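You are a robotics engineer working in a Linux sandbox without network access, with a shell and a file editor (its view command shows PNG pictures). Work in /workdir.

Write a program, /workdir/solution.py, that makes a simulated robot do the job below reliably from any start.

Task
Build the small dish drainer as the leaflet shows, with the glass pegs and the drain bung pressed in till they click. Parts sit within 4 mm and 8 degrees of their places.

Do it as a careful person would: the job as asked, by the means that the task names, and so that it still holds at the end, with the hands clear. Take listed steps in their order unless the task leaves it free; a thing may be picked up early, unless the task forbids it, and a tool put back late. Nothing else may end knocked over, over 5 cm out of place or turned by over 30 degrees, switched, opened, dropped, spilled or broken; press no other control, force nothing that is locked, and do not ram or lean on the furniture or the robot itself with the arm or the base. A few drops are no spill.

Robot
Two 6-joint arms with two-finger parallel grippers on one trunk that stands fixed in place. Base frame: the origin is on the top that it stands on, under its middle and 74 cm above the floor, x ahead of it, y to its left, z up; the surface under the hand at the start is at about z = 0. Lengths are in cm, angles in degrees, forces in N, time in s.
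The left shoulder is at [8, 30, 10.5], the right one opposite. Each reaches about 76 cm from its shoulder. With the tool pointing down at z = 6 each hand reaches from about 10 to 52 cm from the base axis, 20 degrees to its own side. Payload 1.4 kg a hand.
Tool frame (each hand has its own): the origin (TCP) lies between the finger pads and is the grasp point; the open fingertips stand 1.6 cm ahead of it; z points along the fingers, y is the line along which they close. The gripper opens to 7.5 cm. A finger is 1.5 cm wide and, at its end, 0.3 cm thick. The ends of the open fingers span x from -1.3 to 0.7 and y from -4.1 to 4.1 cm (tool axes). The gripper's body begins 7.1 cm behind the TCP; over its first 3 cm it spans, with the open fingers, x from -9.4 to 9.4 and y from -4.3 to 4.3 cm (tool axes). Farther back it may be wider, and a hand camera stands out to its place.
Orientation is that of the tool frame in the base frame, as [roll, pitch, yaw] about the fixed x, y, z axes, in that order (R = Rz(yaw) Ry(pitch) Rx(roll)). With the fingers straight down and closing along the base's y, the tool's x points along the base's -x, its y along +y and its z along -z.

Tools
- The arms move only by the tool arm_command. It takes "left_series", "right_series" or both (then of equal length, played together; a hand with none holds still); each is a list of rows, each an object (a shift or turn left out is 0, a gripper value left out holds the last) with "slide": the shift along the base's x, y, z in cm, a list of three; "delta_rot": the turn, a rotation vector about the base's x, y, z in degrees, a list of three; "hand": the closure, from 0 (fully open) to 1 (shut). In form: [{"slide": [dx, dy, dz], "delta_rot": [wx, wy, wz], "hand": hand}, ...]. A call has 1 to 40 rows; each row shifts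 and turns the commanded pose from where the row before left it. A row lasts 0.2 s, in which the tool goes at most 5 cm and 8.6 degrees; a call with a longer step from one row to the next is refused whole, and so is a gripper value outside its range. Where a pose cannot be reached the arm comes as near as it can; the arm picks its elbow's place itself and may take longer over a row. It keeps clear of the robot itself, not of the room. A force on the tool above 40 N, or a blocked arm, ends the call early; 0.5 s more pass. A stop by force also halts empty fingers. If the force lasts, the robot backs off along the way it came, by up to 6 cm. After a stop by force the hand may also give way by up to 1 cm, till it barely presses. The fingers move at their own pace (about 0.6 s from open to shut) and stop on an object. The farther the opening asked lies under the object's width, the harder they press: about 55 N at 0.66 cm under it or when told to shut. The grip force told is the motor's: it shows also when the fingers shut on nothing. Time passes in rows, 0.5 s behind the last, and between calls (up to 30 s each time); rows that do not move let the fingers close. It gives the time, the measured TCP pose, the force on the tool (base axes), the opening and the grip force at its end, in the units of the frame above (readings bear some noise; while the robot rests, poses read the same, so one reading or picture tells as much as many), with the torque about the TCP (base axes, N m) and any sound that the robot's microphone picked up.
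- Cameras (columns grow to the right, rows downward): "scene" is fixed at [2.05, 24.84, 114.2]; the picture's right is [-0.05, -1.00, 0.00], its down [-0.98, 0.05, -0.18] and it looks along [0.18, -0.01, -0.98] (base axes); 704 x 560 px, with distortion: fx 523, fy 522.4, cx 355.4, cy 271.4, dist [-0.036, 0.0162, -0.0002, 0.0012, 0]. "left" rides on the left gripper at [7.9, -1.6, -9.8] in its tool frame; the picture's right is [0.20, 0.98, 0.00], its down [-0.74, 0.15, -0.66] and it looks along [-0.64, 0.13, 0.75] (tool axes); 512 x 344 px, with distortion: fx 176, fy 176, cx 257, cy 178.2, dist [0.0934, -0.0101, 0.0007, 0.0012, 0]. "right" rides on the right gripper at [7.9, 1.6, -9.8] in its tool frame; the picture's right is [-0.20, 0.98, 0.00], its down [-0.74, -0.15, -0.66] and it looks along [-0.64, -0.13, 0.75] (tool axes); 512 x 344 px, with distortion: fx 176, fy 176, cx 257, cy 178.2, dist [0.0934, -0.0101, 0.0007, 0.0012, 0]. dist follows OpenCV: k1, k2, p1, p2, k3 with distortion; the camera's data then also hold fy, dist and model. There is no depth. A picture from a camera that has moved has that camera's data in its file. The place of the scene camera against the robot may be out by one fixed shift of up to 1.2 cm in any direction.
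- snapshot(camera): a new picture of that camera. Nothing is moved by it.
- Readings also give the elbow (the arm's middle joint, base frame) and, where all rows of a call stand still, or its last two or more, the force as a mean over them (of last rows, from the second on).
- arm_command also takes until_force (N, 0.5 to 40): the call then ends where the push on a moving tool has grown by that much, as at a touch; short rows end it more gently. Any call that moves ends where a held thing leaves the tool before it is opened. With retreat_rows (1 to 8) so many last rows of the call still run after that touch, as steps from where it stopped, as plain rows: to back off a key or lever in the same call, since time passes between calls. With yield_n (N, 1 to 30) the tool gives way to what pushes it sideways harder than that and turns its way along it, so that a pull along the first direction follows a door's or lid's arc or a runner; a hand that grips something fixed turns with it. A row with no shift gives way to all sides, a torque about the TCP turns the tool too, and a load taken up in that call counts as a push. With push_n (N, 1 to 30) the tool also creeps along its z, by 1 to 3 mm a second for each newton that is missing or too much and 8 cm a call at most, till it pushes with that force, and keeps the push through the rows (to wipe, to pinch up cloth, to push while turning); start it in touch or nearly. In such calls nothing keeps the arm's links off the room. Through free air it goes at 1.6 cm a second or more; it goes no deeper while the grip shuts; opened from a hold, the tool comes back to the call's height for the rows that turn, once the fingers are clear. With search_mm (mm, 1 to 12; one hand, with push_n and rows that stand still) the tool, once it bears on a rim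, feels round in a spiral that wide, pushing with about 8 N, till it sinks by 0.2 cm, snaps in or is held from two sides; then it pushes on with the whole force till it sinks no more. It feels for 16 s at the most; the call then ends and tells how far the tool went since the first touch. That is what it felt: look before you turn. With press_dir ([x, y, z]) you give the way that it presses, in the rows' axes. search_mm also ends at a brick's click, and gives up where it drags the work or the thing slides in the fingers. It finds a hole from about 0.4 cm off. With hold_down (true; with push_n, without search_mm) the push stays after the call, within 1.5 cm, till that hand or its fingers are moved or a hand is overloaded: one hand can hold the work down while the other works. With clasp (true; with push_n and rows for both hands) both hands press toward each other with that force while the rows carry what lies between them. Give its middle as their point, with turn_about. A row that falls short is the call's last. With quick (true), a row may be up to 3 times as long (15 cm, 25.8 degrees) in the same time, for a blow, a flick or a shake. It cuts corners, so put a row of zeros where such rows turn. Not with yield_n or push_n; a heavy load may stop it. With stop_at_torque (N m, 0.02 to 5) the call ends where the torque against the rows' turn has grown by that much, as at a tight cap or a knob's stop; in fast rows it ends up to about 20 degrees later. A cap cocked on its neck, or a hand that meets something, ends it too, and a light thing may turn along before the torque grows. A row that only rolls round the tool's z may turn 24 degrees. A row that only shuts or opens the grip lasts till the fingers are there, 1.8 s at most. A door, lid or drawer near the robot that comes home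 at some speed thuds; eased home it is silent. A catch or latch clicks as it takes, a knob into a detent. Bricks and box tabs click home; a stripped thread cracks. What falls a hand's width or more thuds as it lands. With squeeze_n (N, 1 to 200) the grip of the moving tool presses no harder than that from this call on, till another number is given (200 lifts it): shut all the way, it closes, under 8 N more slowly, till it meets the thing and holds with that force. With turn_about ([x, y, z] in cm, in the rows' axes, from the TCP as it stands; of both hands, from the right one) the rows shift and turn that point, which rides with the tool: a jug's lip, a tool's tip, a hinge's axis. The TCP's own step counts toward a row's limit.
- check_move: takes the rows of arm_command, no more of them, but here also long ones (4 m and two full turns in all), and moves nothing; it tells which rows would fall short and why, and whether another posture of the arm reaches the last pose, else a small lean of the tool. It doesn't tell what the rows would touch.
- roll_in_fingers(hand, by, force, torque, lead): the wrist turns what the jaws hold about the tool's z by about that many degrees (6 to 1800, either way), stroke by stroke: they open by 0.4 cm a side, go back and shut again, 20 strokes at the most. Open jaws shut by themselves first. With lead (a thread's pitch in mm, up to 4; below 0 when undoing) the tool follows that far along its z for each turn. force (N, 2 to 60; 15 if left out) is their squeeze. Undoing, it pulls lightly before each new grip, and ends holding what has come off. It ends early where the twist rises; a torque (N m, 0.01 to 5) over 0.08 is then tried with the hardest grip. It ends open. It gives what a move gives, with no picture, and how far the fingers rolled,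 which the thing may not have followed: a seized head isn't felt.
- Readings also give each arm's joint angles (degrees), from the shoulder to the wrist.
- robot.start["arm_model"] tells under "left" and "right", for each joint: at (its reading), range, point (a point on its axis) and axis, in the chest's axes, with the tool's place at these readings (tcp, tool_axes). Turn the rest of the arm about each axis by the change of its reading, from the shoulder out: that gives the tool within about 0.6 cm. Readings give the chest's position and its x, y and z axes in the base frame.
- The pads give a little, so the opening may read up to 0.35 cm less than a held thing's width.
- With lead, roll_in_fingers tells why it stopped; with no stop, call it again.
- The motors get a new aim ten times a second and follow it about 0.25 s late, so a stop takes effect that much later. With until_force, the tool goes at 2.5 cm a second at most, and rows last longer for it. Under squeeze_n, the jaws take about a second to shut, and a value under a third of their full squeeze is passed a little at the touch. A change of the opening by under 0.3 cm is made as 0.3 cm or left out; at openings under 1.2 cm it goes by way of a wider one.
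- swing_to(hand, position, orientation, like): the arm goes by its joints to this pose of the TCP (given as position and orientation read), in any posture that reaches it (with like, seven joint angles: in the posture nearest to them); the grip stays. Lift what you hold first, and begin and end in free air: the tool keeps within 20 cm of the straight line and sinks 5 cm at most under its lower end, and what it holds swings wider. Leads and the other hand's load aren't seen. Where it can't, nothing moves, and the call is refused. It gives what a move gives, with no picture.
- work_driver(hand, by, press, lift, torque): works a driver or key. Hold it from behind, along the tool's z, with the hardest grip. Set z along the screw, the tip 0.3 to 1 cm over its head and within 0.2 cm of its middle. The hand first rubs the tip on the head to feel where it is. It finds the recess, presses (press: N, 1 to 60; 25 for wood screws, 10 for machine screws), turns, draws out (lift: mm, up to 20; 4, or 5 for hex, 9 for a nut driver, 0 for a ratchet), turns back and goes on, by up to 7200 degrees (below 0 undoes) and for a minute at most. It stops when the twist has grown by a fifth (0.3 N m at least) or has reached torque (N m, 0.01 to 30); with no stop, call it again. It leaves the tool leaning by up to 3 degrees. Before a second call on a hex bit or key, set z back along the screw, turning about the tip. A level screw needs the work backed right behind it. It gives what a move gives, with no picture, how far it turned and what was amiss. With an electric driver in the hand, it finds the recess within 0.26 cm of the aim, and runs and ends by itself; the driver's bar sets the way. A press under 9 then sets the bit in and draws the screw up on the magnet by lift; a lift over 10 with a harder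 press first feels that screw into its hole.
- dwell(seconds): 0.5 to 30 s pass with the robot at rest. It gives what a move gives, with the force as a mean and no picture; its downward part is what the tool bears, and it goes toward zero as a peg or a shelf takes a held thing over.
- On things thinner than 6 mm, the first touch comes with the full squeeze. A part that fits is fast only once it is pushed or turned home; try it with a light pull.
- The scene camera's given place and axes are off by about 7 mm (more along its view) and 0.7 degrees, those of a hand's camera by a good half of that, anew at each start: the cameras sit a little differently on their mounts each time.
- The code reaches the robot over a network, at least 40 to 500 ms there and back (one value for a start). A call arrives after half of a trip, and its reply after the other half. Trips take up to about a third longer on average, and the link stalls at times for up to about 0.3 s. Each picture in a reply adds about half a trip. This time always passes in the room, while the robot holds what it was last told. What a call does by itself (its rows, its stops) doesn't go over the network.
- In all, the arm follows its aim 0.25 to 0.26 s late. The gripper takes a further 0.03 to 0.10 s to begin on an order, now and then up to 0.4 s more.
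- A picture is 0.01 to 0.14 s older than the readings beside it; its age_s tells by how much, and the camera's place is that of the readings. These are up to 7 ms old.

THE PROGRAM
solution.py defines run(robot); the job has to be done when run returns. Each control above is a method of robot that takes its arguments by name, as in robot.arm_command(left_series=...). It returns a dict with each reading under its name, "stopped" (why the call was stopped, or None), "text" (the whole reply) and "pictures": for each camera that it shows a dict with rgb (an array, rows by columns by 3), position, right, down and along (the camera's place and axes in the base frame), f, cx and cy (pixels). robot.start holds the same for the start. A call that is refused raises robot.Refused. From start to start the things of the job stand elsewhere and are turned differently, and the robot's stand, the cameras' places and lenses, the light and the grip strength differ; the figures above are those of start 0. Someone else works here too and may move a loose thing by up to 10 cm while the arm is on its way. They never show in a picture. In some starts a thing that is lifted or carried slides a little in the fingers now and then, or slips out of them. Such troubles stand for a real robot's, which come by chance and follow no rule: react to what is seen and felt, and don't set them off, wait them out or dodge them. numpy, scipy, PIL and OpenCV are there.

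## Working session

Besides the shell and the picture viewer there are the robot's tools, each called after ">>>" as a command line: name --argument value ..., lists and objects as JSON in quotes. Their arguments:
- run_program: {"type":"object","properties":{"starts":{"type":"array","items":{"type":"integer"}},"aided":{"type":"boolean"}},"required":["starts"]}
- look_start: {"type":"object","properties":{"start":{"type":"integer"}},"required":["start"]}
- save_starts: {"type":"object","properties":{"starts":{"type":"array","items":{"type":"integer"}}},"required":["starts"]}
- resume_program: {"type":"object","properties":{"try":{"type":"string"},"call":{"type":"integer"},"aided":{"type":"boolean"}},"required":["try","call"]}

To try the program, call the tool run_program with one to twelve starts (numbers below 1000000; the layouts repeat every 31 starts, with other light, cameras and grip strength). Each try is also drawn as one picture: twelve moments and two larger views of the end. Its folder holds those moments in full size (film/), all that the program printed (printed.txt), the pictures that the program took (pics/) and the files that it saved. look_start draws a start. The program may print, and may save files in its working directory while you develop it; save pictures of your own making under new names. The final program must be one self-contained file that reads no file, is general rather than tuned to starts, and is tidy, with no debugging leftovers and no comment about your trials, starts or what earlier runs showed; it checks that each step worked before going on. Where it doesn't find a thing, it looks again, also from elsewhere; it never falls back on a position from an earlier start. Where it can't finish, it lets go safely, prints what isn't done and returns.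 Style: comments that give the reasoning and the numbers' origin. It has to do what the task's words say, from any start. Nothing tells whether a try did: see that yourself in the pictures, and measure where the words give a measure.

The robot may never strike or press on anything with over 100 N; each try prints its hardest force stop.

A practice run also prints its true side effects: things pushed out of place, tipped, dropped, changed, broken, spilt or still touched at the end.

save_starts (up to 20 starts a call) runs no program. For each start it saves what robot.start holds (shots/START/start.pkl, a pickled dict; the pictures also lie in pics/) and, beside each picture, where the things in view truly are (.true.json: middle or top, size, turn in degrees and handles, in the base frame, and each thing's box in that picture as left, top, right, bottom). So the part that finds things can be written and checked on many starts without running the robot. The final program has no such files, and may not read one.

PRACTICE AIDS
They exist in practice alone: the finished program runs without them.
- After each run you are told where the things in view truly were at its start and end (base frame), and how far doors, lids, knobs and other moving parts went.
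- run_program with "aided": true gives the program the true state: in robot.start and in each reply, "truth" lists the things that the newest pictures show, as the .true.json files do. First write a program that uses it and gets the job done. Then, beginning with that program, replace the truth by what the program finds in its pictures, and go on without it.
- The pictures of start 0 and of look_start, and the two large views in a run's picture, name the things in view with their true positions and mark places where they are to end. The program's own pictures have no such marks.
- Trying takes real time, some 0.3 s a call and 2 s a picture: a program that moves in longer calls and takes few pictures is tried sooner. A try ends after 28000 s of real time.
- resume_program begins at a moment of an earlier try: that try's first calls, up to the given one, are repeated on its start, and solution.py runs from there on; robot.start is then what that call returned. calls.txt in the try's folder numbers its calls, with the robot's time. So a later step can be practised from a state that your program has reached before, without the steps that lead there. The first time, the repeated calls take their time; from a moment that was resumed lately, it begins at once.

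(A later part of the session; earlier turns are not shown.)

```bash
cd /workdir && cat src/3_vision.py src/4_scene.py
```

```text
# ---------------------------------------------------------------------------------------------
# Pictures, and the fit of an outline to their edges
# ---------------------------------------------------------------------------------------------

# A finger in the tool frame, y counted from its pad, as two convex pieces.
FINGER = [np.array([(0.6, 0, 1.65), (0.6, 0.3, 1.65), (-1.0, 0, 1.6), (-1.0, 0.3, 1.6),
                    (0.6, 0, -1.4), (0.6, 0.82, -1.4), (-3.2, 0, -1.4), (-3.2, 0.8, -1.4)]),
          np.array([(0.6, 0, -1.4), (0.6, 0.82, -1.4), (-3.2, 0, -1.4), (-3.2, 0.8, -1.4),
                    (0.6, 0, -6.6), (0.6, 2.5, -5.3), (0.6, 2.5, -7), (-8.5, 0, -6.6),
                    (-8.5, 2.5, -6.6)])]


def fingers(opening):
    return [(piece + opening / 2 * Y) * (1, side, 1) for piece in FINGER for side in (-1, 1)]


def finger_outline(opening):
    """The fingers' crisp edges; they show where the camera truly sits on its hand."""
    edges = Outline()
    for side in (-1, 1):
        for a, b, face in (((0.6, 0.38, 0.8), (0.6, 0.79, -1.3), 0),
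                           ((0.6, 0.96, -1.63), (0.6, 2.35, -4.98), 0),
                           ((-4.76, 0.21, -3.16), (-1.53, 0, 0.46), -1),
                           ((0.6, 0, -1.3), (0.6, 0, 0.8), 1),
                           ((0.5, 0.04, 1.655), (0.5, 0.14, 1.655), 0)):
            ends = (np.array([a, b]) + opening / 2 * Y) * (1, side, 1)
            edges.line(*ends[::-side], DARK, 0.05 if b[2] > 1.6 else 0.15, face=face * side * Y)
    return edges.rows


class View:
    """One picture of a hand camera, with the arm's joints and opening at that moment."""

    def __init__(self, picture, arm):
        self.arm, self.opening = arm, arm.opening
        self.lens = [picture[key] for key in ('f', 'fy', 'cx', 'cy', 'dist')]
        self.rgb = cv2.GaussianBlur(picture['rgb'].astype(np.float32), (0, 0), 0.6)
        self.q = arm.told.solve(camera_of(picture) @ inv(arm.told_mount), arm.q, margin=-5)[0]
        self.hidden = np.zeros(self.rgb.shape[:2], np.uint8)
        self.hidden[int(0.7 * len(self.hidden)):] = 1       # the gripper's body
        self.hide([carry(inv(arm.mount), piece) for piece in fingers(self.opening)])

    @property
    def camera(self):
        return self.arm.chain.forward(self.q) @ self.arm.mount

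    def pixels(self, points):
        f, fy, cx, cy, (k1, k2, p1, p2, k3) = self.lens
        x, y = np.moveaxis(points[..., :2] / np.maximum(points[..., 2:], 0.5), -1, 0)
        r2 = np.minimum(x * x + y * y, 5)       # beyond the corners the polynomial folds back
        bulge = 1 + r2 * (k1 + r2 * (k2 + r2 * k3))
        return np.stack([cx + f * (x * bulge + 2 * p1 * x * y + p2 * (r2 + 2 * x * x)),
                         cy + fy * (y * bulge + 2 * p2 * x * y + p1 * (r2 + 2 * y * y))], -1)

    def hide(self, pieces):
        """Leave out what lies behind these convex pieces (camera frame)."""
        for piece in pieces:
            hull = cv2.convexHull(np.clip(self.pixels(piece), -3e3, 3e3).round().astype(np.int32))
            cv2.fillConvexPoly(self.hidden, hull, 1)
            cv2.polylines(self.hidden, [hull], True, 1, 4)
        return self

    def shows(self, points):
        """Pixels of these points (camera frame), and which of them are in plain sight."""
        at, size = self.pixels(points), np.array(self.hidden.shape[::-1])
        inside = np.clip(at, 3, size - 4)
        column, row = np.moveaxis(inside.round().astype(int), -1, 0)
        return at, (points[..., 2] > 2) & (inside == at).all(-1) & (self.hidden[row, column] == 0)

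    def trace(self, rows, T):
        """Project outline rows: pixels, outward normals, which show, and pixels per motion."""
        R = T[:3, :3]
        points, tangent = carry(T, rows[:, POINT]), rows[:, TANGENT] @ R.T
        points = points + rows[:, RADIUS] * unit(np.cross(points, tangent))
        at, seen = self.shows(points)
        slope = np.stack([self.pixels(points + 0.01 * axis) - at for axis in (X, Y, Z)], 2) / 0.01
        along = unit((slope @ tangent[..., None])[..., 0])
        normal = along[:, ::-1] * (-1, 1)
        sight = unit(points) @ R
        seen &= ~rows[:, FACE].any(1) | ((rows[:, FACE] * sight).sum(1) < -0.03)
        seen &= (rows[:, BACK] * sight).sum(1) >= 0
        pull = (normal[:, None] @ slope)[:, 0] @ R
        return at, normal, seen, np.c_[pull, RAD * np.cross(rows[:, POINT], pull)]

    def contrast(self, at, normal, kinds, reach):
        """Edge strength at half-pixel steps across each piece, in units of the grain."""
        steps = np.arange(-2 * reach - 2, 2 * reach + 3) / 2
        colours = 0
        for aside in (-0.8, 0, 0.8):
            spots = at[:, None] + steps[:, None] * normal[:, None]
            spots = (spots + aside * normal[:, None, ::-1] * (1, -1)).astype(np.float32)
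            colours = colours + cv2.remap(self.rgb, spots, None, cv2.INTER_CUBIC,
                                          borderMode=cv2.BORDER_REPLICATE) / 3
        fall = colours[:, :-2] - colours[:, 2:]
        strength = np.where(kinds.any(1)[:, None], (fall * kinds[:, None]).sum(2),
                            norm(fall, axis=2) / 2)
        return steps[1:-1], strength / (1.5 + 0.02 * colours[:, 1:-1].mean(2))


def camera_of(picture):
    axes = np.transpose([picture[key] for key in ('right', 'down', 'along')])
    return pose(picture['position'], turn_of(axes))


class Fit:
    """An outline's pose before the camera, starting from `guess` with covariance `doubt`.

    `pose` is the result, `step` the motion from the guess, `weight` the inverse covariance that
    the picture alone gives it, and `share` the part of the `count` pieces in sight that met an edge.
    """

    def __init__(self, view, rows, guess, doubt):
        self.view, self.rows, self.guess = view, rows, guess
        self.root = np.linalg.cholesky(doubt + 1e-9 * np.eye(6))
        self.x, self.weight, self.share, self.count = np.zeros(6), np.zeros((6, 6)), 0, 0
        if self.search():
            for reach in (4, 3, 2, 2):
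                self.refine(reach)

    @property
    def step(self):
        return self.root @ self.x

    @property
    def pose(self):
        return self.guess @ pose(*self.step.reshape(2, 3))

    def measure(self, reach=None):
        at, normal, seen, J = self.view.trace(self.rows, self.pose)
        self.count = seen.sum()
        if self.count < 10:
            return None
        J = J[seen]
        reach = reach or int(np.clip(3 * np.percentile(norm(J @ self.root, axis=1), 80), 4, 30))
        return (J, *self.view.contrast(at[seen], normal[seen], self.rows[seen, KIND], reach))

    def search(self):
        """Draw poses from the doubt and close in on those that put most pieces on edges."""
        measured = self.measure()
        if measured is None:
            return False
        J, steps, strength = measured
        pieces = slice(None, None, 1 + len(J) // 250)
        J, strength = J[pieces] @ self.root, np.maximum(strength[pieces], 0)
        merit = (strength / (1.5 + strength)).astype(np.float32)
        random, mean, root = np.random.default_rng(0), np.zeros(6), np.eye(6)
        for _ in range(6):
            drawn = mean + random.standard_normal((600, 6)) @ root.T
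            slack = 1 + 2 * int(0.5 * np.median(norm(J @ root, axis=1)))
            wide = cv2.blur(cv2.dilate(merit, np.ones((1, slack))), (slack, 1))
            index = np.clip(2 * (drawn @ J.T - steps[0]) + 0.5, 0, len(steps) - 1).astype(int)
            score = wide[np.arange(len(J)), index].mean(1) - 0.004 * (drawn ** 2).sum(1)
            best = drawn[np.argsort(-score)[:30]]
            mean, root = best.mean(0), np.linalg.cholesky(np.cov(best.T) + 0.1 * root @ root.T)
        self.x = best[:5].mean(0)
        return True

    def refine(self, reach):
        """Least squares on each piece's nearest clear edge; stray ones fade out."""
        measured = self.measure(reach)
        if measured is None:
            self.share = 0
            return
        J, steps, strength = measured
        left, middle, right = strength[:, :-2], strength[:, 1:-1], strength[:, 2:]
        peak = (middle > left) & (middle >= right) & (middle > 0.5)
        merit = peak * np.sqrt(np.maximum(middle, 0)) * np.exp(-(steps[1:-1] / reach) ** 2)
        pick = np.arange(len(J)), merit.argmax(1)
        left, middle, right = left[pick], middle[pick], right[pick]
        offset = steps[1:-1][pick[1]] + (right - left) / np.maximum(8 * middle - 4 * (left + right), 1e-6)
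        trust = peak[pick] * np.clip(middle / 2, 0, 1)
        A, start = J @ self.root, self.x
        for _ in range(4):
            miss = offset - A @ (self.x - start)
            # Neighbouring pieces share their errors, so each counts as good to 0.7 px only.
            weight = trust / (1 + (4 * miss / reach) ** 2) / max(0.7, reach / 3) ** 2
            self.x = self.x + np.linalg.solve(A.T * weight @ A + np.eye(6),
                                              A.T @ (weight * miss) - self.x)
        self.weight = J.T * weight @ J
        self.share = np.mean((trust > 0.3) & (abs(miss) < 1))


# ---------------------------------------------------------------------------------------------
# The things on the table, and how they are found
# ---------------------------------------------------------------------------------------------

WOBBLE = (0.07, 0.2)        # cm and degrees by which a calibrated camera still strays per picture

# Against the green table, which cancels each camera's colour cast: log(red / green),
# log(blue / green), the tolerance of these, and the range of log brightness.
COLOURS = {'table': (0.0, 0.02, 0.05, -1.0, 1.0), 'tray': (0.04, 0.21, 0.05, -1.2, 0.2),
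           'rail': (0.34, -0.36, 0.11, -1.5, 2.0), 'wood': (0.26, -0.15, 0.09, -1.5, 2.0),
           'white': (0.1, 0.1, 0.035, -0.8, 2.0), 'teal': (-0.56, 0.05, 0.2, -1.5, 2.0),
           'black': (0.08, 0.12, 0.12, -9.0, -0.75)}


def tones(rgb):
    red, green, blue = np.moveaxis(np.log(np.maximum(rgb, 0) + 3), -1, 0)
    return np.stack([red - green, blue - green, green], -1)


def table_colour(views):
    """The middle of all mildly green pixels; wood is redder and the teal parts far greener."""
    seen = np.vstack([tones(view.rgb[view.hidden == 0][::5]) for view in views])
    red, blue = seen[:, 0], seen[:, 1]
    green = (red > -0.3) & (red < 0.08) & (red + blue < -0.16)
    return np.median(seen[green] if green.sum() > 200 else seen, axis=0)


def likeness(view, points, colour):
    """How well the picture shows this colour at these world points: 0 to 1, or nan if unseen."""
    local = carry(inv(view.camera), points)
    at, seen = view.shows(local)
    tone = tones(cv2.remap(view.rgb, at.astype(np.float32), None, cv2.INTER_LINEAR)) - view.arm.table
    red, blue, tolerance, darkest, brightest = COLOURS[colour]
    match = np.clip(2 - norm(tone[..., :2] - (red, blue), axis=-1) / tolerance, 0, 1)
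    match *= (tone[..., 2] > darkest) & (tone[..., 2] < brightest)
    # Flat sight lines cross too many other things.
    steep = view.camera[2, 3] - points[..., 2] > 0.35 * norm(local, axis=-1)
    return np.where(seen & steep, match, np.nan)


def candidates(views, patches, repeat, centre, reach, others, count=5):
    """Poses on the free table near `centre` at which these colour patches fit best."""
    gap = 0.5
    margin = int(max(norm(points[:, :2], axis=1).max() for points, _, _ in patches) / gap) + 1
    half = int(reach / gap) + margin
    grid = np.stack(np.meshgrid(*(c + gap * np.arange(-half, half + 1) for c in centre[:2]), [0]), -1)[:, :, 0]
    layers = {}
    for points, colour, weight in patches:
        for point in points:
            layers.setdefault((colour, round(point[2], 1)), []).append([*point, weight / len(points)])
    yaws = np.arange(0, repeat, min(10, 120 / margin))
    scores = np.zeros((len(yaws), *grid.shape[:2]), np.float32)
    for (colour, z), points in layers.items():
        points = np.array(points)
        seen = np.array([likeness(view, grid + z * Z, colour) for view in views])
        sights, seen = (~np.isnan(seen)).sum(0), np.nan_to_num(seen)
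        # Bare table is often hidden behind things, so one sight of it is enough.
        layer = seen.max(0) if colour == 'table' else seen.sum(0) / np.maximum(sights, 1)
        layer = np.where(sights > 0, layer, 0.25).astype(np.float32)
        for score, yaw in zip(scores, yaws):
            column, row, _ = (margin + carry(flat(0, 0, yaw), points[:, :3]) / gap).round().astype(int).T
            kernel = np.zeros((2 * margin + 1,) * 2, np.float32)
            np.add.at(kernel, (row, column), points[:, 3])
            score += cv2.filter2D(layer, -1, kernel)
    free = abs(grid - centre)[..., :2].max(-1) <= reach
    for other in others:
        free &= distance(other, grid) > 0.7
    best = free * scores.max(0) / sum(max(weight, 0) for _, _, weight in patches)
    for _ in range(count):
        row, column = np.unravel_index(best.argmax(), best.shape)
        if best[row, column] < 0.35:
            return
        yield flat(*grid[row, column, :2], yaws[scores[:, row, column].argmax()])
        best[norm(grid - grid[row, column], axis=-1) < 2 + 0.15 * margin * gap] = 0


class Thing:
    """A part or a stand. It rests on the table (no parent), in another thing, or in a hand."""

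    def __init__(self, kind, parent=None, local=None):
        self.kind, self.parent, self.local = kind, parent, local

    @property
    def pose(self):
        return self.local if self.parent is None else self.parent.pose @ self.local

    @property
    def root(self):
        return self.parent.root if isinstance(self.parent, Thing) else self

    def within(self, other):
        return self is other or isinstance(self.parent, Thing) and self.parent.within(other)


class Scene:
    def __init__(self):
        self.things = []

    def add(self, *details):
        self.things.append(Thing(*details))
        return self.things[-1]

    def placed(self):
        return [thing for thing in self.things if thing.root.local is not None]

    def outline(self, view, thing, members=None):
        """The edges of a thing and of what it holds, in its own frame, less those behind others."""
        eye, known, rows = view.camera[:3, 3], [(other, other.pose) for other in self.placed()], []
        for member, T in known:
            if member in members if members else member.within(thing):
                points = carry(T, member.kind.outline.rows[:, POINT])
                clear = np.ones(len(points), bool)
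                for other, U in known:
                    if other is not member:
                        start = carry(inv(U), eye)
                        ray = carry(inv(U), points) - start + 1e-9
                        for middle, half in other.kind.boxes:
                            sides = np.array([(middle + s * (half + 0.1) - start) / ray for s in (-1, 1)])
                            enters, leaves = sides.min(0).max(1), sides.max(0).min(1)
                            clear &= (enters > leaves) | (enters > 0.985) | (leaves < 0)
                rows.append(carry_rows(inv(thing.pose) @ T, member.kind.outline.rows[clear]))
        return np.vstack(rows)

    def fit(self, view, thing, shift, turn, members=None):
        """Fit a thing that stands level, within about `shift` and `turn` of its known pose."""
        guess = inv(view.camera) @ thing.pose
        own = spread((shift, shift, 0.01), (0.01, 0.01, turn * (thing.kind.repeat > 1) + 0.01))
        doubt = own + spread(*WOBBLE, inv(guess))
        fit = Fit(view, self.outline(view, thing, members), guess, doubt)
        x, y, _, _, _, yaw = own @ inv(doubt) @ fit.step
        fit.level, fit.seen = thing.pose @ flat(x, y, yaw), view.camera @ fit.pose
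        return fit

    def confirm(self, views, thing, shift, turn):
        """Refine a loose thing's pose in the nearest views; the share of its edges that showed."""
        near = sorted(views, key=lambda view: -view.trace(
            thing.kind.outline.rows, inv(view.camera) @ thing.pose)[2].sum()
            / norm(view.camera[:3, 3] - thing.pose[:3, 3]))
        fits = [self.fit(view, thing, shift, turn) for view in near[:3]]
        best = max(fits, key=lambda fit: fit.share * min(1, fit.count / (1 + 0.3 * len(fit.rows))))
        if best.share < GOOD or best.count < 20:
            return False
        thing.local = best.level
        return best.share

    def find(self, views, thing, centre, reach):
        """Search for a loose thing by colour, and accept a place once its edges agree too."""
        before = thing.local
        others = [other for other in self.placed() if other.root is not thing and other.parent is None]
        patches = list(thing.kind.patches)
        for part in self.things:
            if part.parent is thing and thing.kind is not tray_kind:
                patches += [(carry(part.local, points), *rest) for points, *rest in part.kind.patches]
        for thing.local in candidates(views, patches, thing.kind.repeat, centre, reach, others):
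            if self.confirm(views, thing, 0.5, 4):
                return True
        thing.local = before
        return False


GOOD = 0.6                  # share of edge pieces: true poses reach 0.75 to 1, false ones under 0.5


def distance(thing, points):
    """From world points to a thing's bulk."""
    local = carry(inv(thing.pose), points)
    return np.min([norm(np.maximum(abs(local - middle) - half, 0), axis=-1)
                   for middle, half in thing.kind.boxes], axis=0)
```

```bash
cd /workdir && cat src/5_arm.py src/6_calib.py src/7_plan.py
```

```text
# ---------------------------------------------------------------------------------------------
# The arm
# ---------------------------------------------------------------------------------------------

class Trouble(Exception):
    """A step did not work; the text says what was seen or felt."""


class Arm:
    """One arm with its camera. `told` are the robot's own figures, `chain` the corrected ones."""

    def __init__(self, robot, side):
        start = robot.start
        self.robot, self.side = robot, side
        self.told, self.chain = (Chain(start['arm_model'][side], start['chest position'])
                                 for _ in range(2))
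        self.note(start)
        self.told_mount = inv(self.told.forward(self.q)) @ camera_of(start['pictures'][side])
        self.mount = self.told_mount
        self.table = None           # the table's colour as this camera sees it

    def note(self, reply):
        def reading(name):
            return np.array(reply[f'{self.side}_{name}'], float)
        turn = Rotation.from_euler('xyz', reading('orientation'), degrees=True)
        read = pose(reading('position'), turn.as_rotvec(degrees=True))
        self.q = self.told.solve(read, reading('joint angles')[Chain.JOINTS], margin=-5)[0]
        self.opening, self.force = float(reading('opening')), reading('contact_force')
        return reply

    @property
    def pose(self):
        return self.chain.forward(self.q)

    @property
    def shoulder(self):
        return self.chain.points[0]

    def look(self):
        view = View(self.robot.snapshot(camera=self.side)['pictures'][self.side], self)
        self.q = view.q
        return view

    def send(self, rows, **options):
        return self.note(self.robot.arm_command(**{self.side + '_series': rows}, **options))

    def follow(self, path, step=2.5, rest=2, **options):
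        """Pass through these joint vectors. Rows count from the reading, so the soft joints'
        present lag is made up for; `rest` still rows let the wrist settle."""
        poses = [self.told.forward(q) for q in [self.q, *path]]
        rows = []
        for a, b in zip(poses, poses[1:]):
            shift, turn = b[:3, 3] - a[:3, 3], turn_of(b[:3, :3] @ a[:3, :3].T)
            count = 1 + int(max(norm(shift) / step, norm(turn) / min(8, 3 * step)))
            rows += [{'slide': list(shift / count), 'delta_rot': list(turn / count)}] * count
        rows += [{}] * rest
        for first in range(0, len(rows), 40):
            reply = self.send(rows[first:first + 40], **options)
            if reply['stopped']:
                break
        return reply

    def move(self, goal, **options):
        """A short straight move."""
        return self.follow([self.chain.solve(goal, self.q, margin=0.5)[0]], **options)

    def grip(self, opening, **options):
        return self.send([{'hand': float(np.clip(1 - opening / 7.5, 0, 1))}], **options)

    def climb(self, q, height, pivot):
        """Joints along the way straight up till `pivot` (tool frame) is that high. The wrist
        cannot keep the fingers upright far up, so the tool then leans outward about the pivot."""
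        T = self.chain.forward(q)
        rise, path = height - carry(T, pivot)[2], [q]
        count = int(np.ceil(rise / 2))
        for k in range(count):
            path.append(self.chain.solve(shifted(T, rise * (k + 1) / count * Z), path[-1], pivot)[0])
        return path

    def route(self, q, height, pivot):
        """Up to `height`, across by the joints (which keeps them in range), and down to `q`."""
        up, down = self.climb(self.q, height, pivot), self.climb(q, height, pivot)
        a, b = self.chain.forward(up[-1]), self.chain.forward(down[-1])
        count = 1 + int(max(norm(a[:3, 3] - b[:3, 3]) / 2.3, abs(up[-1] - down[-1]).max() / 6))
        across = [self.climb(between, height, pivot)[-1]
                  for between in np.linspace(up[-1], down[-1], count + 1)[1:-1]]
        return up[1:] + across + down[::-1]


# ---------------------------------------------------------------------------------------------
# Calibration: the readings are off by up to 6 degrees, mostly through fixed joint offsets
# ---------------------------------------------------------------------------------------------

class Calibration:
    """Joint offsets, camera mount, shoulder place and the tray's pose, from views of the tray.

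    The first arm fixes the map, so its shoulder may only shift in height; a second arm shifts
    to agree with the tray as the first one saw it (`tray_known`).
    """

    def __init__(self, arm, tray, tray_known):
        self.arm, self.first_tray, self.sightings = arm, tray, {}
        shift, place = (1.5, (0.1, 0.1, 0.1)) if tray_known else (0.01, (2, 2, 4))
        shoulder = (shift, shift, 0.3, 0.5, 1.0)
        self.mount_doubt = spread(0.35, 0.35, arm.told_mount)
        self.prior = np.diag(np.r_[[2.5] * 6, [1] * 6, shoulder, place] ** -2)
        self.prior[6:12, 6:12] = inv(self.mount_doubt)
        self.x, self.pull = np.zeros(20), np.zeros(20)
        self.solve()

    def apply(self, x):
        arm = self.arm
        arm.chain.offsets = x[:6]
        arm.mount = inv(pose(x[6:9], x[9:12])) @ arm.told_mount
        arm.chain.stand = pose(arm.shoulder + x[12:15], (*x[15:17], 0)) @ pose(-arm.shoulder)
        self.tray = self.first_tray @ flat(*x[17:])

    def misses(self, sightings):
        """How each sighted pose differs from the predicted one, and the slope of that."""
        def at(x):
            self.apply(x)
            return np.array([motion(inv(self.tray) @ view.camera @ seen) for view, seen in sightings])
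        nudged = np.stack([at(self.x + 1e-3 * e) for e in np.eye(20)], -1)
        miss = at(self.x)
        return miss, (nudged - miss[..., None]) / 1e-3

    def solve(self):
        for _ in range(3):
            H, g = self.prior.copy(), self.pull - self.prior @ self.x
            if self.sightings:
                misses = self.misses([(view, fit.pose) for view, fit in self.sightings.items()])
                for fit, miss, J in zip(self.sightings.values(), *misses):
                    W = inv(inv(fit.weight + np.eye(6)) + spread(*WOBBLE, inv(fit.pose)))
                    W = W / max(1, miss @ W @ miss / 15)    # a wrong fit must not drag the rest
                    H, g = H + J.T @ W @ J, g - J.T @ W @ miss
            self.x = self.x + np.linalg.solve(H, g)
        self.doubt = inv(H)
        self.apply(self.x)

    def add_fingers(self, view):
        hidden, view.hidden = view.hidden, np.zeros_like(view.hidden)
        fit = Fit(view, finger_outline(view.opening), inv(self.arm.told_mount), self.mount_doubt)
        view.hidden = hidden
        if fit.share > 0.6:
            self.prior[6:12, 6:12] += fit.weight
            self.pull[6:12] += fit.weight @ fit.step
            self.solve()

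    def add_tray(self, view, rows):
        guess = inv(view.camera) @ self.tray
        J = self.misses([(view, guess)])[1][0]
        fit = Fit(view, rows, guess, J @ self.doubt @ J.T + 2 * spread(*WOBBLE, inv(guess)))
        self.sightings.pop(view, None)
        if fit.share > 0.6 and fit.count > 60:
            self.sightings[view] = fit
        self.solve()
        return fit


# ---------------------------------------------------------------------------------------------
# How each kind of part is taken and seated
# ---------------------------------------------------------------------------------------------

def hand_bulk(opening):
    """Points about 1 cm apart over the fingers and the underside of the body and camera."""
    points = list(sheet(9.6, 4.3, -7.1, 1.2))
    for z in np.linspace(1.6, -6.6, 10):
        far = np.interp(-z, (-1.6, -0.8, 3.5, 6.6), (-1.0, -1.2, -5.1, -9.0))
        thick = np.interp(-z, (-1.6, 1.4, 5.3), (0.3, 0.8, 2.5))
        points += itertools.product(np.linspace(0.6, far, 3 + int(-far)),
                                    np.outer((-1, 1), (opening / 2, opening / 2 + thick)).flat, [z])
    return np.array(points)


def grips(height, yaws, slides=(0,), leans=(0,), rolls=(0,), depth=0):
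    """Tool poses in a part's frame, each with its cost. The tool slides along its x, leans about
    the closing line and rolls about its x, all through the point `depth` ahead of the TCP."""
    return [(abs(slide) + abs(lean) / 8 + abs(roll) / 8,
             pose(height * Z) @ facing(yaw) @ pose(slide * X) @ pose(turn=roll * X)
             @ pose(turn=lean * Y) @ pose(-depth * Z))
            for yaw, slide, lean, roll in itertools.product(yaws, slides, leans, rolls)]


def either(*sizes):
    return [0, *sizes, *(-size for size in sizes)]


class Handling:
    """`width` between the pads, `opening` on the way in and out, `lift` that frees the part from
    where it stands, `entry` by which it sinks into its seat, `press` (N) that sends it home, and
    `play`: how far it may shift and turn in the fingers (tool axes)."""

    def __init__(self, grips, width, opening, lift, entry, press, play, squeeze=200):
        self.grips, self.width, self.opening, self.squeeze = grips, width, opening, squeeze
        self.lift, self.entry, self.press, self.play = lift, entry, press, play


ROUND = range(0, 360, 20)
FLAT_PLAY = ((0.3, 0.05, 0.15), (0.8, 2.5, 0.8))
HANDLING = {
    rail_kind: Handling(grips(0.45, (0, 180), either(2, 4), either(10, 20), depth=1.6),
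                        2.2, 3.2, 2.5, 1.2, 8, FLAT_PLAY),
    hoop_kind: Handling(grips(BAR, (0, 180), (0,), either(10, 20), either(10, 20, 30), depth=0.4),
                        0.55, 2.6, 3.2, 1.5, 10, ((0.3, 0.05, 0.15), (3, 2.5, 1))),
    cup_kind: Handling(grips(7.3, (90, 270), either(1.5), either(10, 20)),
                       5.6, 7.3, 2.5, 1.0, 8, FLAT_PLAY, squeeze=25),
    divider_kind: Handling(grips(9.3, (0, 180), (0,), either(10, 20, 30), depth=0.5),
                           0.4, 2.6, 2.6, 8.2, 10, FLAT_PLAY),
    peg_kind: Handling(grips(9.2, ROUND, (0,), either(10, 20, 30), depth=0.4),
                       1.4, 3.2, 2.0, 1.2, 28, ((0.3, 0.05, 0.15), (1, 2.5, 0.01))),
    bung_kind: Handling(grips(1.45, ROUND, (0,), either(10), depth=1.6),
                        1.4, 3.4, 2.0, 0.9, 28, ((0.3, 0.05, 0.1), (1.5, 3, 0.01)))}


def clearance(scene, points, ignore):
    others = [thing for thing in scene.placed() if thing not in ignore]
    return min(distance(thing, points).min() for thing in others)


def plan(scene, arms, part, seat):
    """The arm, the grip and the part's final pose that suit both the taking and the seating."""
    how = HANDLING[part.kind]
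    bulk, seats = hand_bulk(how.opening), [seat @ flat(0, 0, yaw) for yaw in range(0, 360, max(20, part.kind.repeat))]
    known = {}

    def strain(arm, T, rise):
        """What speaks against the tool being at T and `rise` above it; infinite if it cannot."""
        key = arm, rise, T.round(3).tobytes()
        if key not in known:
            known[key] = np.inf
            room = min(clearance(scene, carry(T @ pose(-back * Z), bulk), [part]) for back in (0, 2))
            if room > 0.1:
                q, miss = arm.chain.solve(T)
                if miss < 0.05 and arm.chain.solve(shifted(T, rise * Z), q)[1] < 0.05:
                    known[key] = 8 * max(0, 1 - room) + (q[5] / 90) ** 4
        return known[key]

    best = (np.inf,)
    for extra, arm in arms:
        for cost, grip in sorted(how.grips, key=lambda grip: grip[0]):
            if extra + cost < best[0]:
                cost += extra + strain(arm, part.pose @ grip, how.lift)
                for goal in seats:
                    if cost < best[0]:
                        total = cost + strain(arm, goal @ grip, how.entry + 1)
                        if total < best[0]:
                            best = total, arm, grip, goal
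    if best[0] == np.inf:
        raise Trouble(f'no grip on the {part.kind.name} can be reached')
    return best[1:]
```

```bash
cd /workdir && cat src/8_job.py src/dev.py ex2.py dv.py tplan.py tdet.py
```

```text
# ---------------------------------------------------------------------------------------------
# The job
# ---------------------------------------------------------------------------------------------

OVER_ALL = 14               # nothing on the table stands higher than 12 cm
FINGERTIP = np.array([0, 0, 1.65])

# Tool places (tray frame) and headings from which the left camera sees the tray and the kit.
TRAY_VIEWS = [(0, -4, 18, 0), (-8, -2, 13, -70), (8, -3, 13, 80), (0, 8, 14, 0)]
KIT_VIEWS = [(-20, -6, 20, 70), (-16, 6, 19, 10), (16, 4, 19, -25), (30, -2, 19, -50), (21, -12, 21, -75)]


class Job:
    def __init__(self, robot):
        self.robot, self.scene = robot, Scene()
        self.left, self.right = Arm(robot, 'left'), Arm(robot, 'right')
        add = self.scene.add
        self.tray = add(tray_kind)
        self.rails = [add(rail_kind), add(rail_kind)]
        stand = add(hoop_stand_kind)
        self.hoops = [add(hoop_kind, stand, flat(x, 0, 90, 0.4)) for x in HOLES]
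        self.cup = add(cup_kind)
        stand = add(peg_stand_kind)
        self.pegs = [add(peg_kind, stand, seat) for seat in PEG_SEATS]
        self.divider = add(divider_kind, add(divider_stand_kind), flat(0, 0, 0, 0.4))
        self.bung = add(bung_kind)

    # ----- moving about

    def held(self, arm):
        return next((thing for thing in self.scene.things if thing.parent is arm), None)

    def travel(self, arm, goal, height=OVER_ALL):
        part = self.held(arm)
        pivot = part.local[:3, 3] if part else FINGERTIP
        reply = arm.follow(arm.route(arm.chain.solve(goal, pivot=pivot)[0], height, pivot), rest=3)
        if reply['stopped']:
            raise Trouble(f"the arm was stopped on its way ({reply['stopped']})")

    def look_from(self, arm, x, y, z, heading):
        place = carry(self.tray.pose, (x, y, z))
        self.travel(arm, shifted(facing(yaw_of(self.tray.pose) + 90 + heading), place), min(z - 2, OVER_ALL))
        return arm.look()

    # ----- finding things

    def survey(self):
        arm, tray = self.left, self.tray
        views = [arm.look()]
        self.travel(arm, shifted(facing(0), (21, 24, 19)))
        views.append(arm.look())
        arm.table = table_colour(views)
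        tray.local = next(candidates(views, tray_kind.patches, 180, np.array([28, 22, 0]), 25, []))
        if yaw_of(tray.local) > 0:
            tray.local = tray.local @ flat(0, 0, 180)
        calibration = Calibration(arm, tray.pose, False)
        for view in views:
            calibration.add_fingers(view)
        for place in TRAY_VIEWS + KIT_VIEWS:
            views.append(self.look_from(arm, *place))
            fit = calibration.add_tray(views[-1], tray_kind.outline.rows)
            tray.local = calibration.tray
        shares = [calibration.add_tray(view, tray_kind.outline.rows).share for view in views]
        tray.local = calibration.tray
        arm.table = table_colour(views)
        print('cal', np.array(shares), calibration.x[:6])
        for thing in self.scene.things:
            if thing.local is None:
                found = self.scene.find(views, thing, tray.pose[:3, 3], 50)
                print(thing.kind.name, found and (thing.pose[:2, 3], round(yaw_of(thing.pose))), end='; ')
        print()

    def sight_tray(self, view):
        """The tray as this picture places it, which is what counts for a hand this near."""
        fit = self.scene.fit(view, self.tray, 0.15, 0.4, [self.tray])
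        self.tray.local = fit.level
        self.fits = [fit]
        return fit.seen

    def sight_seated(self, view, part, tray):
        guess = inv(view.camera) @ tray @ inv(self.tray.pose) @ part.pose
        fit = Fit(view, self.scene.outline(view, part, [part]), guess, spread((0.1, 0.1, 0.1), 0.5))
        return fit

    def sight_held(self, view, part):
        doubt = spread(*HANDLING[part.kind].play, inv(part.local))
        fit = Fit(view, self.scene.outline(view, part), inv(view.arm.mount) @ part.local, doubt)
        return fit

    # ----- taking and seating

    def take(self, part, seat):
        how = HANDLING[part.kind]
        arm, grip, goal = plan(self.scene, [(0, self.left)], part, seat)
        arm.grip(how.opening)
        self.travel(arm, part.pose @ grip @ pose(-5 * Z))
        for back in (1.5, 0):
            TAG[0] = f'pre {part.kind.name}'
            fit = self.scene.fit(arm.look(), part.root, 0.3, 1.5)
            part.root.local = fit.level
            print(' pre %.2f %d' % (fit.share, fit.count), fit.step)
            arm.move(part.pose @ grip @ pose(-back * Z), step=1)
        arm.grip(0, squeeze_n=how.squeeze)
        TAG[0] = f'shut {part.kind.name}'
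        view = arm.look()
        part.parent, part.local = arm, inv(arm.pose) @ part.pose
        print(' shut', arm.opening, motion(grip @ part.local))
        arm.move(shifted(arm.pose, how.lift * Z), step=0.7)
        TAG[0] = f'lifted {part.kind.name}'
        fit = self.sight_held(arm.look(), part)
        print(' held %.2f %d' % (fit.share, fit.count), fit.step, arm.opening, arm.force)
        return arm, goal

    def align(self, arm, part, seat, height, rounds):
        for k in range(rounds + 1):
            TAG[0] = f'align {part.kind.name}'
            view = arm.look()
            tray = self.sight_tray(view)
            fit = self.sight_held(view, part)
            local = arm.mount @ fit.pose
            goal = tray @ seat
            off = motion(inv(goal) @ arm.pose @ local)
            print(' v%d tray %.2f %d held %.2f %d' % (view.n, self.fits[0].share, self.fits[0].count, fit.share, fit.count), fit.step, 'off', off)
            if k == rounds or norm(off[:2]) < 0.04 and abs(off[2] - height) < 0.2 and abs(off[5]) < 0.3:
                break
            arm.move(shifted(goal, height * Z) @ inv(local), step=0.7)
        return goal, local

# ---- development hooks (not part of the final program)
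import pickle, os
np.set_printoptions(precision=2, suppress=True, linewidth=200)
LOG = []
TAG = ['']
_view_init = View.__init__
def _logged_view(self, picture, arm):
    _view_init(self, picture, arm)
    self.n = len(LOG)
    LOG.append(dict(pic=picture, side=arm.side, q=self.q, opening=arm.opening, tag=TAG[0], offsets=arm.chain.offsets.copy(),
                    stand=arm.chain.stand.copy(), mount=arm.mount.copy(), fits=[]))
View.__init__ = _logged_view
_fit_init = Fit.__init__
def _logged_fit(self, view, outline, guess, doubt):
    _fit_init(self, view, outline, guess, doubt)
    if hasattr(view, 'n'): LOG[view.n]['fits'].append(dict(rows=outline, guess=guess, doubt=doubt, pose=self.pose, share=self.share, count=self.count, hidden=np.packbits(view.hidden)))
Fit.__init__ = _logged_fit
_send = Arm.send
def _logged_send(self, rows, **o):
    r = _send(self, rows, **o)
    extra = [l for l in r['text'].split('\n') if not l.startswith(('left_', 'right_', 'chest', 't:', 'left joints', 'right joints'))]
    T = self.pose
    if VERBOSE[0] or extra or r['stopped']:
        print(' >%d t%.0f %s p' % (CALLS[0], r['t'], self.side[0]), T[:3, 3], 'z', T[:3, 2], 'F', self.force, 'op', self.opening, o or '', r['stopped'] or '', extra or '')
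    return r
Arm.send = _logged_send
VERBOSE = [False]
CALLS = [0]
class Counted:
    def __init__(s, r): s.r = r; s.start = r.start; s.Refused = r.Refused; s.truth = {}
    def __getattr__(s, k):
        f = getattr(s.r, k)
        def g(**a):
            CALLS[0] += 1
            return f(**a)
        return g
def save_log(robot):
    pickle.dump(dict(start={k: v for k, v in robot.start.items()}, log=LOG), open('log.pkl', 'wb'))
def put(j, part, seat, parent=None):
    how=HANDLING[part.kind]
    print('==',part.kind.name,CALLS[0])
    arm,goal=j.take(part,j.tray.pose@seat)
    seat=inv(j.tray.pose)@goal
    j.travel(arm,shifted(goal,(how.entry+2.5)*Z)@inv(part.local))
    goal,local=j.align(arm,part,seat,how.entry+.5,3)
    VERBOSE[0]=True
    arm.move(shifted(goal,-.4*Z)@inv(local),step=.4)
    j.align(arm,part,seat,0,0)
    arm.send([{}]*8,push_n=how.press,press_dir=[0,0,-1])
    j.align(arm,part,seat,0,0)
    arm.grip(how.opening)
    VERBOSE[0]=False
    part.parent,part.local=j.tray,seat
    arm.move(arm.pose@pose(-4*Z),step=1)
    TAG[0]='placed '+part.kind.name
    v=arm.look();f=j.sight_seated(v,part,j.sight_tray(v));print(' placed v%d %.2f %d'%(v.n,f.share,f.count),f.step)
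def run(robot):
    robot=Counted(robot)
    try:
        j=Job(robot);j.survey()
        for r,y in zip(j.rails,(9,0)):put(j,r,flat(-4.5,y,0,FLOOR))
        for h,x in zip(sorted(j.hoops,key=lambda t:t.pose[0,3])[:2],HOLES):put(j,h,flat(-4.5-x,4.5,90,1.4))
    finally: save_log(robot)
# offline helpers on top of the program's own classes
import pickle,glob,sys
import numpy as np,cv2
np.set_printoptions(precision=2,suppress=True,linewidth=200)
for f in sorted(glob.glob('/workdir/src/[1-9]_*.py')): exec(compile(open(f).read(),f,'exec'))
from mont import mont
def draw(view,items,s=3,crop=True,size=460,gamma=.7,rgb=None):
    im=(255*((view.rgb if rgb is None else rgb)[:,:,::-1].clip(0,255)/255.)**gamma).astype(np.uint8);U=[]
    for o,T in items:
        at,n,seen,J=view.trace(getattr(o,'rows',o),T);U.append(at[seen])
    A=np.vstack(U+[np.zeros((0,2))])
    if crop is True and len(A):
        lo=A.min(0)-8;hi=A.max(0)+8;c=(lo+hi)/2;s=size/max(hi-lo);W=H=size
    elif crop and crop is not True:
        c=np.array(crop[:2]);s=size/crop[2];W=H=size
    else: c=np.array([256,125]);W,H=int(512*s),int(250*s)
    M=np.array([[s,0,W/2-c[0]*s],[0,s,H/2-c[1]*s]]);im=cv2.warpAffine(im,M,(W,H),flags=cv2.INTER_CUBIC)
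    for u,col in zip(U,[(0,0,255),(0,255,255),(255,0,255),(255,255,0)]*9):
        for p in u@M[:,:2].T+M[:,2]: cv2.circle(im,(int(p[0]*16),int(p[1]*16)),13,col,-1,cv2.LINE_AA,4)
    return im
def label(im,t): cv2.putText(im,str(t),(4,16),0,.55,(0,255,255),1,cv2.LINE_AA);return im
def page(ims,cols=4,name='m'): mont(ims,f'/workdir/v/{name}.png',cols,1,False,1)
class Fake:
    def __init__(s,start): s.start=start
def load(run,calibrated=False):
    d=pickle.load(open(f'/workdir/runs/{run}/log.pkl','rb'));r=Fake(d['start']);arms={s:Arm(r,s) for s in('left','right')}
    def view(i,cal=calibrated):
        e=d['log'][i];a=arms[e['side']];a.q=e['q'];a.opening=e['opening']
        if cal: a.chain.offsets=e['offsets'];a.chain.stand=e['stand'];a.mount=e['mount']
        v=View(e['pic'],a);v.e=e;v.raw=e['pic']['rgb'];return v
    return r,arms,view,d['log']
def truth(s):
    import json
    o={}
    for f in glob.glob(f'/workdir/shots/{s%31}/pics/*.true.json'):
        for t in json.load(open(f))['things']:
            if t['centre'] not in [u['centre'] for u in o.get(t['name'],[])]: o.setdefault(t['name'],[]).append(t)
    return o
def fits(run,ids,crop=None,size=460,cols=4,which=None,gamma=.7,bare=False):
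    r,arms,view,L=load(run,True);o=[]
    for i in ids:
        v=view(i);F=v.e['fits'];F=F if which is None else [F[k] for k in which if -len(F)<=k<len(F)]
        o.append(label(draw(v,[] if bare else [(f['rows'],f['pose']) for f in F],size/512,crop or False,size,gamma,v.raw),f"{i} {v.e['tag']}"))
    page(o,cols)
from tdet import *
for s in eval(sys.argv[1]):
    S,V,T,W,tray=setup(s);K=kit(S);a=V[0].arm;o=[];t0=time.time()
    for t in K:S.find(V,t,tray[:3,3],50)
    B=S.things[0];P=lambda k:[t for t in S.things if t.kind is k]
    seq=list(zip(K[:2],[flat(-4.5,y,0,FLOOR) for y in(9,0)]))+list(zip(sorted(P(hoop_kind),key=lambda t:t.pose[0,3]),[flat(-4.5-x,4.5,90,1.4) for x in HOLES]))+[(K[3],flat(15,4.5,0,FLOOR)),(P(divider_kind)[0],flat(15,4.5,0,1.35))]+list(zip(P(peg_kind),[flat(x,y,0,1.1) for x,y,z in SOCKETS]))+[(K[-1],flat(15,-7.5,0,.7))]
    for p,seat in seq:
        if p.root.local is None: continue
        try:
            arm,g,goal=plan(S,[(0,a)],p,tray@seat);A=p.pose@g;G=goal@g
            o.append('%s %d/%d>%d t%d'%(p.kind.name[:3],a.chain.solve(A)[0][5],yaw_of(A@pose(turn=180*Y)),yaw_of(G@pose(turn=180*Y)),np.degrees(np.arccos(-A[2,2].clip(-1,1)))))
        except Trouble as e:o.append(p.kind.name+' FAIL');goal=tray@seat
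        p.parent=B;p.local=inv(tray)@goal
    print(s,', '.join(o),'%.0fs'%(time.time()-t0))
from dv import *
import time
C=pickle.load(open('cal009.pkl','rb'))
def setup(s):
    x,tray=C[s];r,arms,view,L=load(f'009_start{s}');a=arms['left'];c=Calibration(a,tray@inv(flat(*x[17:])),False);c.apply(x);V=[view(i) for i in range(12)]
    a.table=table_colour(V[:2]);S=Scene();S.add(tray_kind,None,tray)
    T=truth(s);W=pose(tray[:3,3]-[*T['drainer base'][0]['centre'][:2],0])
    return S,V,T,W,tray
def kit(S):
    r=[S.add(rail_kind),S.add(rail_kind)];h=S.add(hoop_stand_kind)
    for x in HOLES:S.add(hoop_kind,h,flat(x,0,90,.4))
    p=S.add(peg_stand_kind)
    for t in PEG_SEATS:S.add(peg_kind,p,t)
    d=S.add(divider_stand_kind);S.add(divider_kind,d,flat(0,0,0,.4))
    return r+[h,S.add(cup_kind),p,d,S.add(bung_kind)]
NM={'rail':'drainer rail','hoop stand':'plate hoop','cup':'cutlery cup','peg stand':'glass peg','divider stand':'cup divider','bung':'drain bung'}
if __name__=='__main__':
  for s in C:
    S,V,T,W,tray=setup(s);t0=time.time();o=[]
    for t in kit(S):
        ok=S.find(V,t,tray[:3,3],50);tt=T.get(NM[t.kind.name]);e='?'
        if ok and tt:
            cc=[np.mean([u['centre'] for u in tt],0)] if 'stand' in t.kind.name else [u['centre'] for u in tt]
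            e='%.1f'%min(norm((carry(W,c)-t.pose[:3,3])[:2]) for c in cc)
        o.append(f"{t.kind.name} {'%.2f'%S.confirm(V,t,.2,1) if ok else 'NO'} e{e}")
    print(s,' | '.join(o),'%.0fs'%(time.time()-t0))
```

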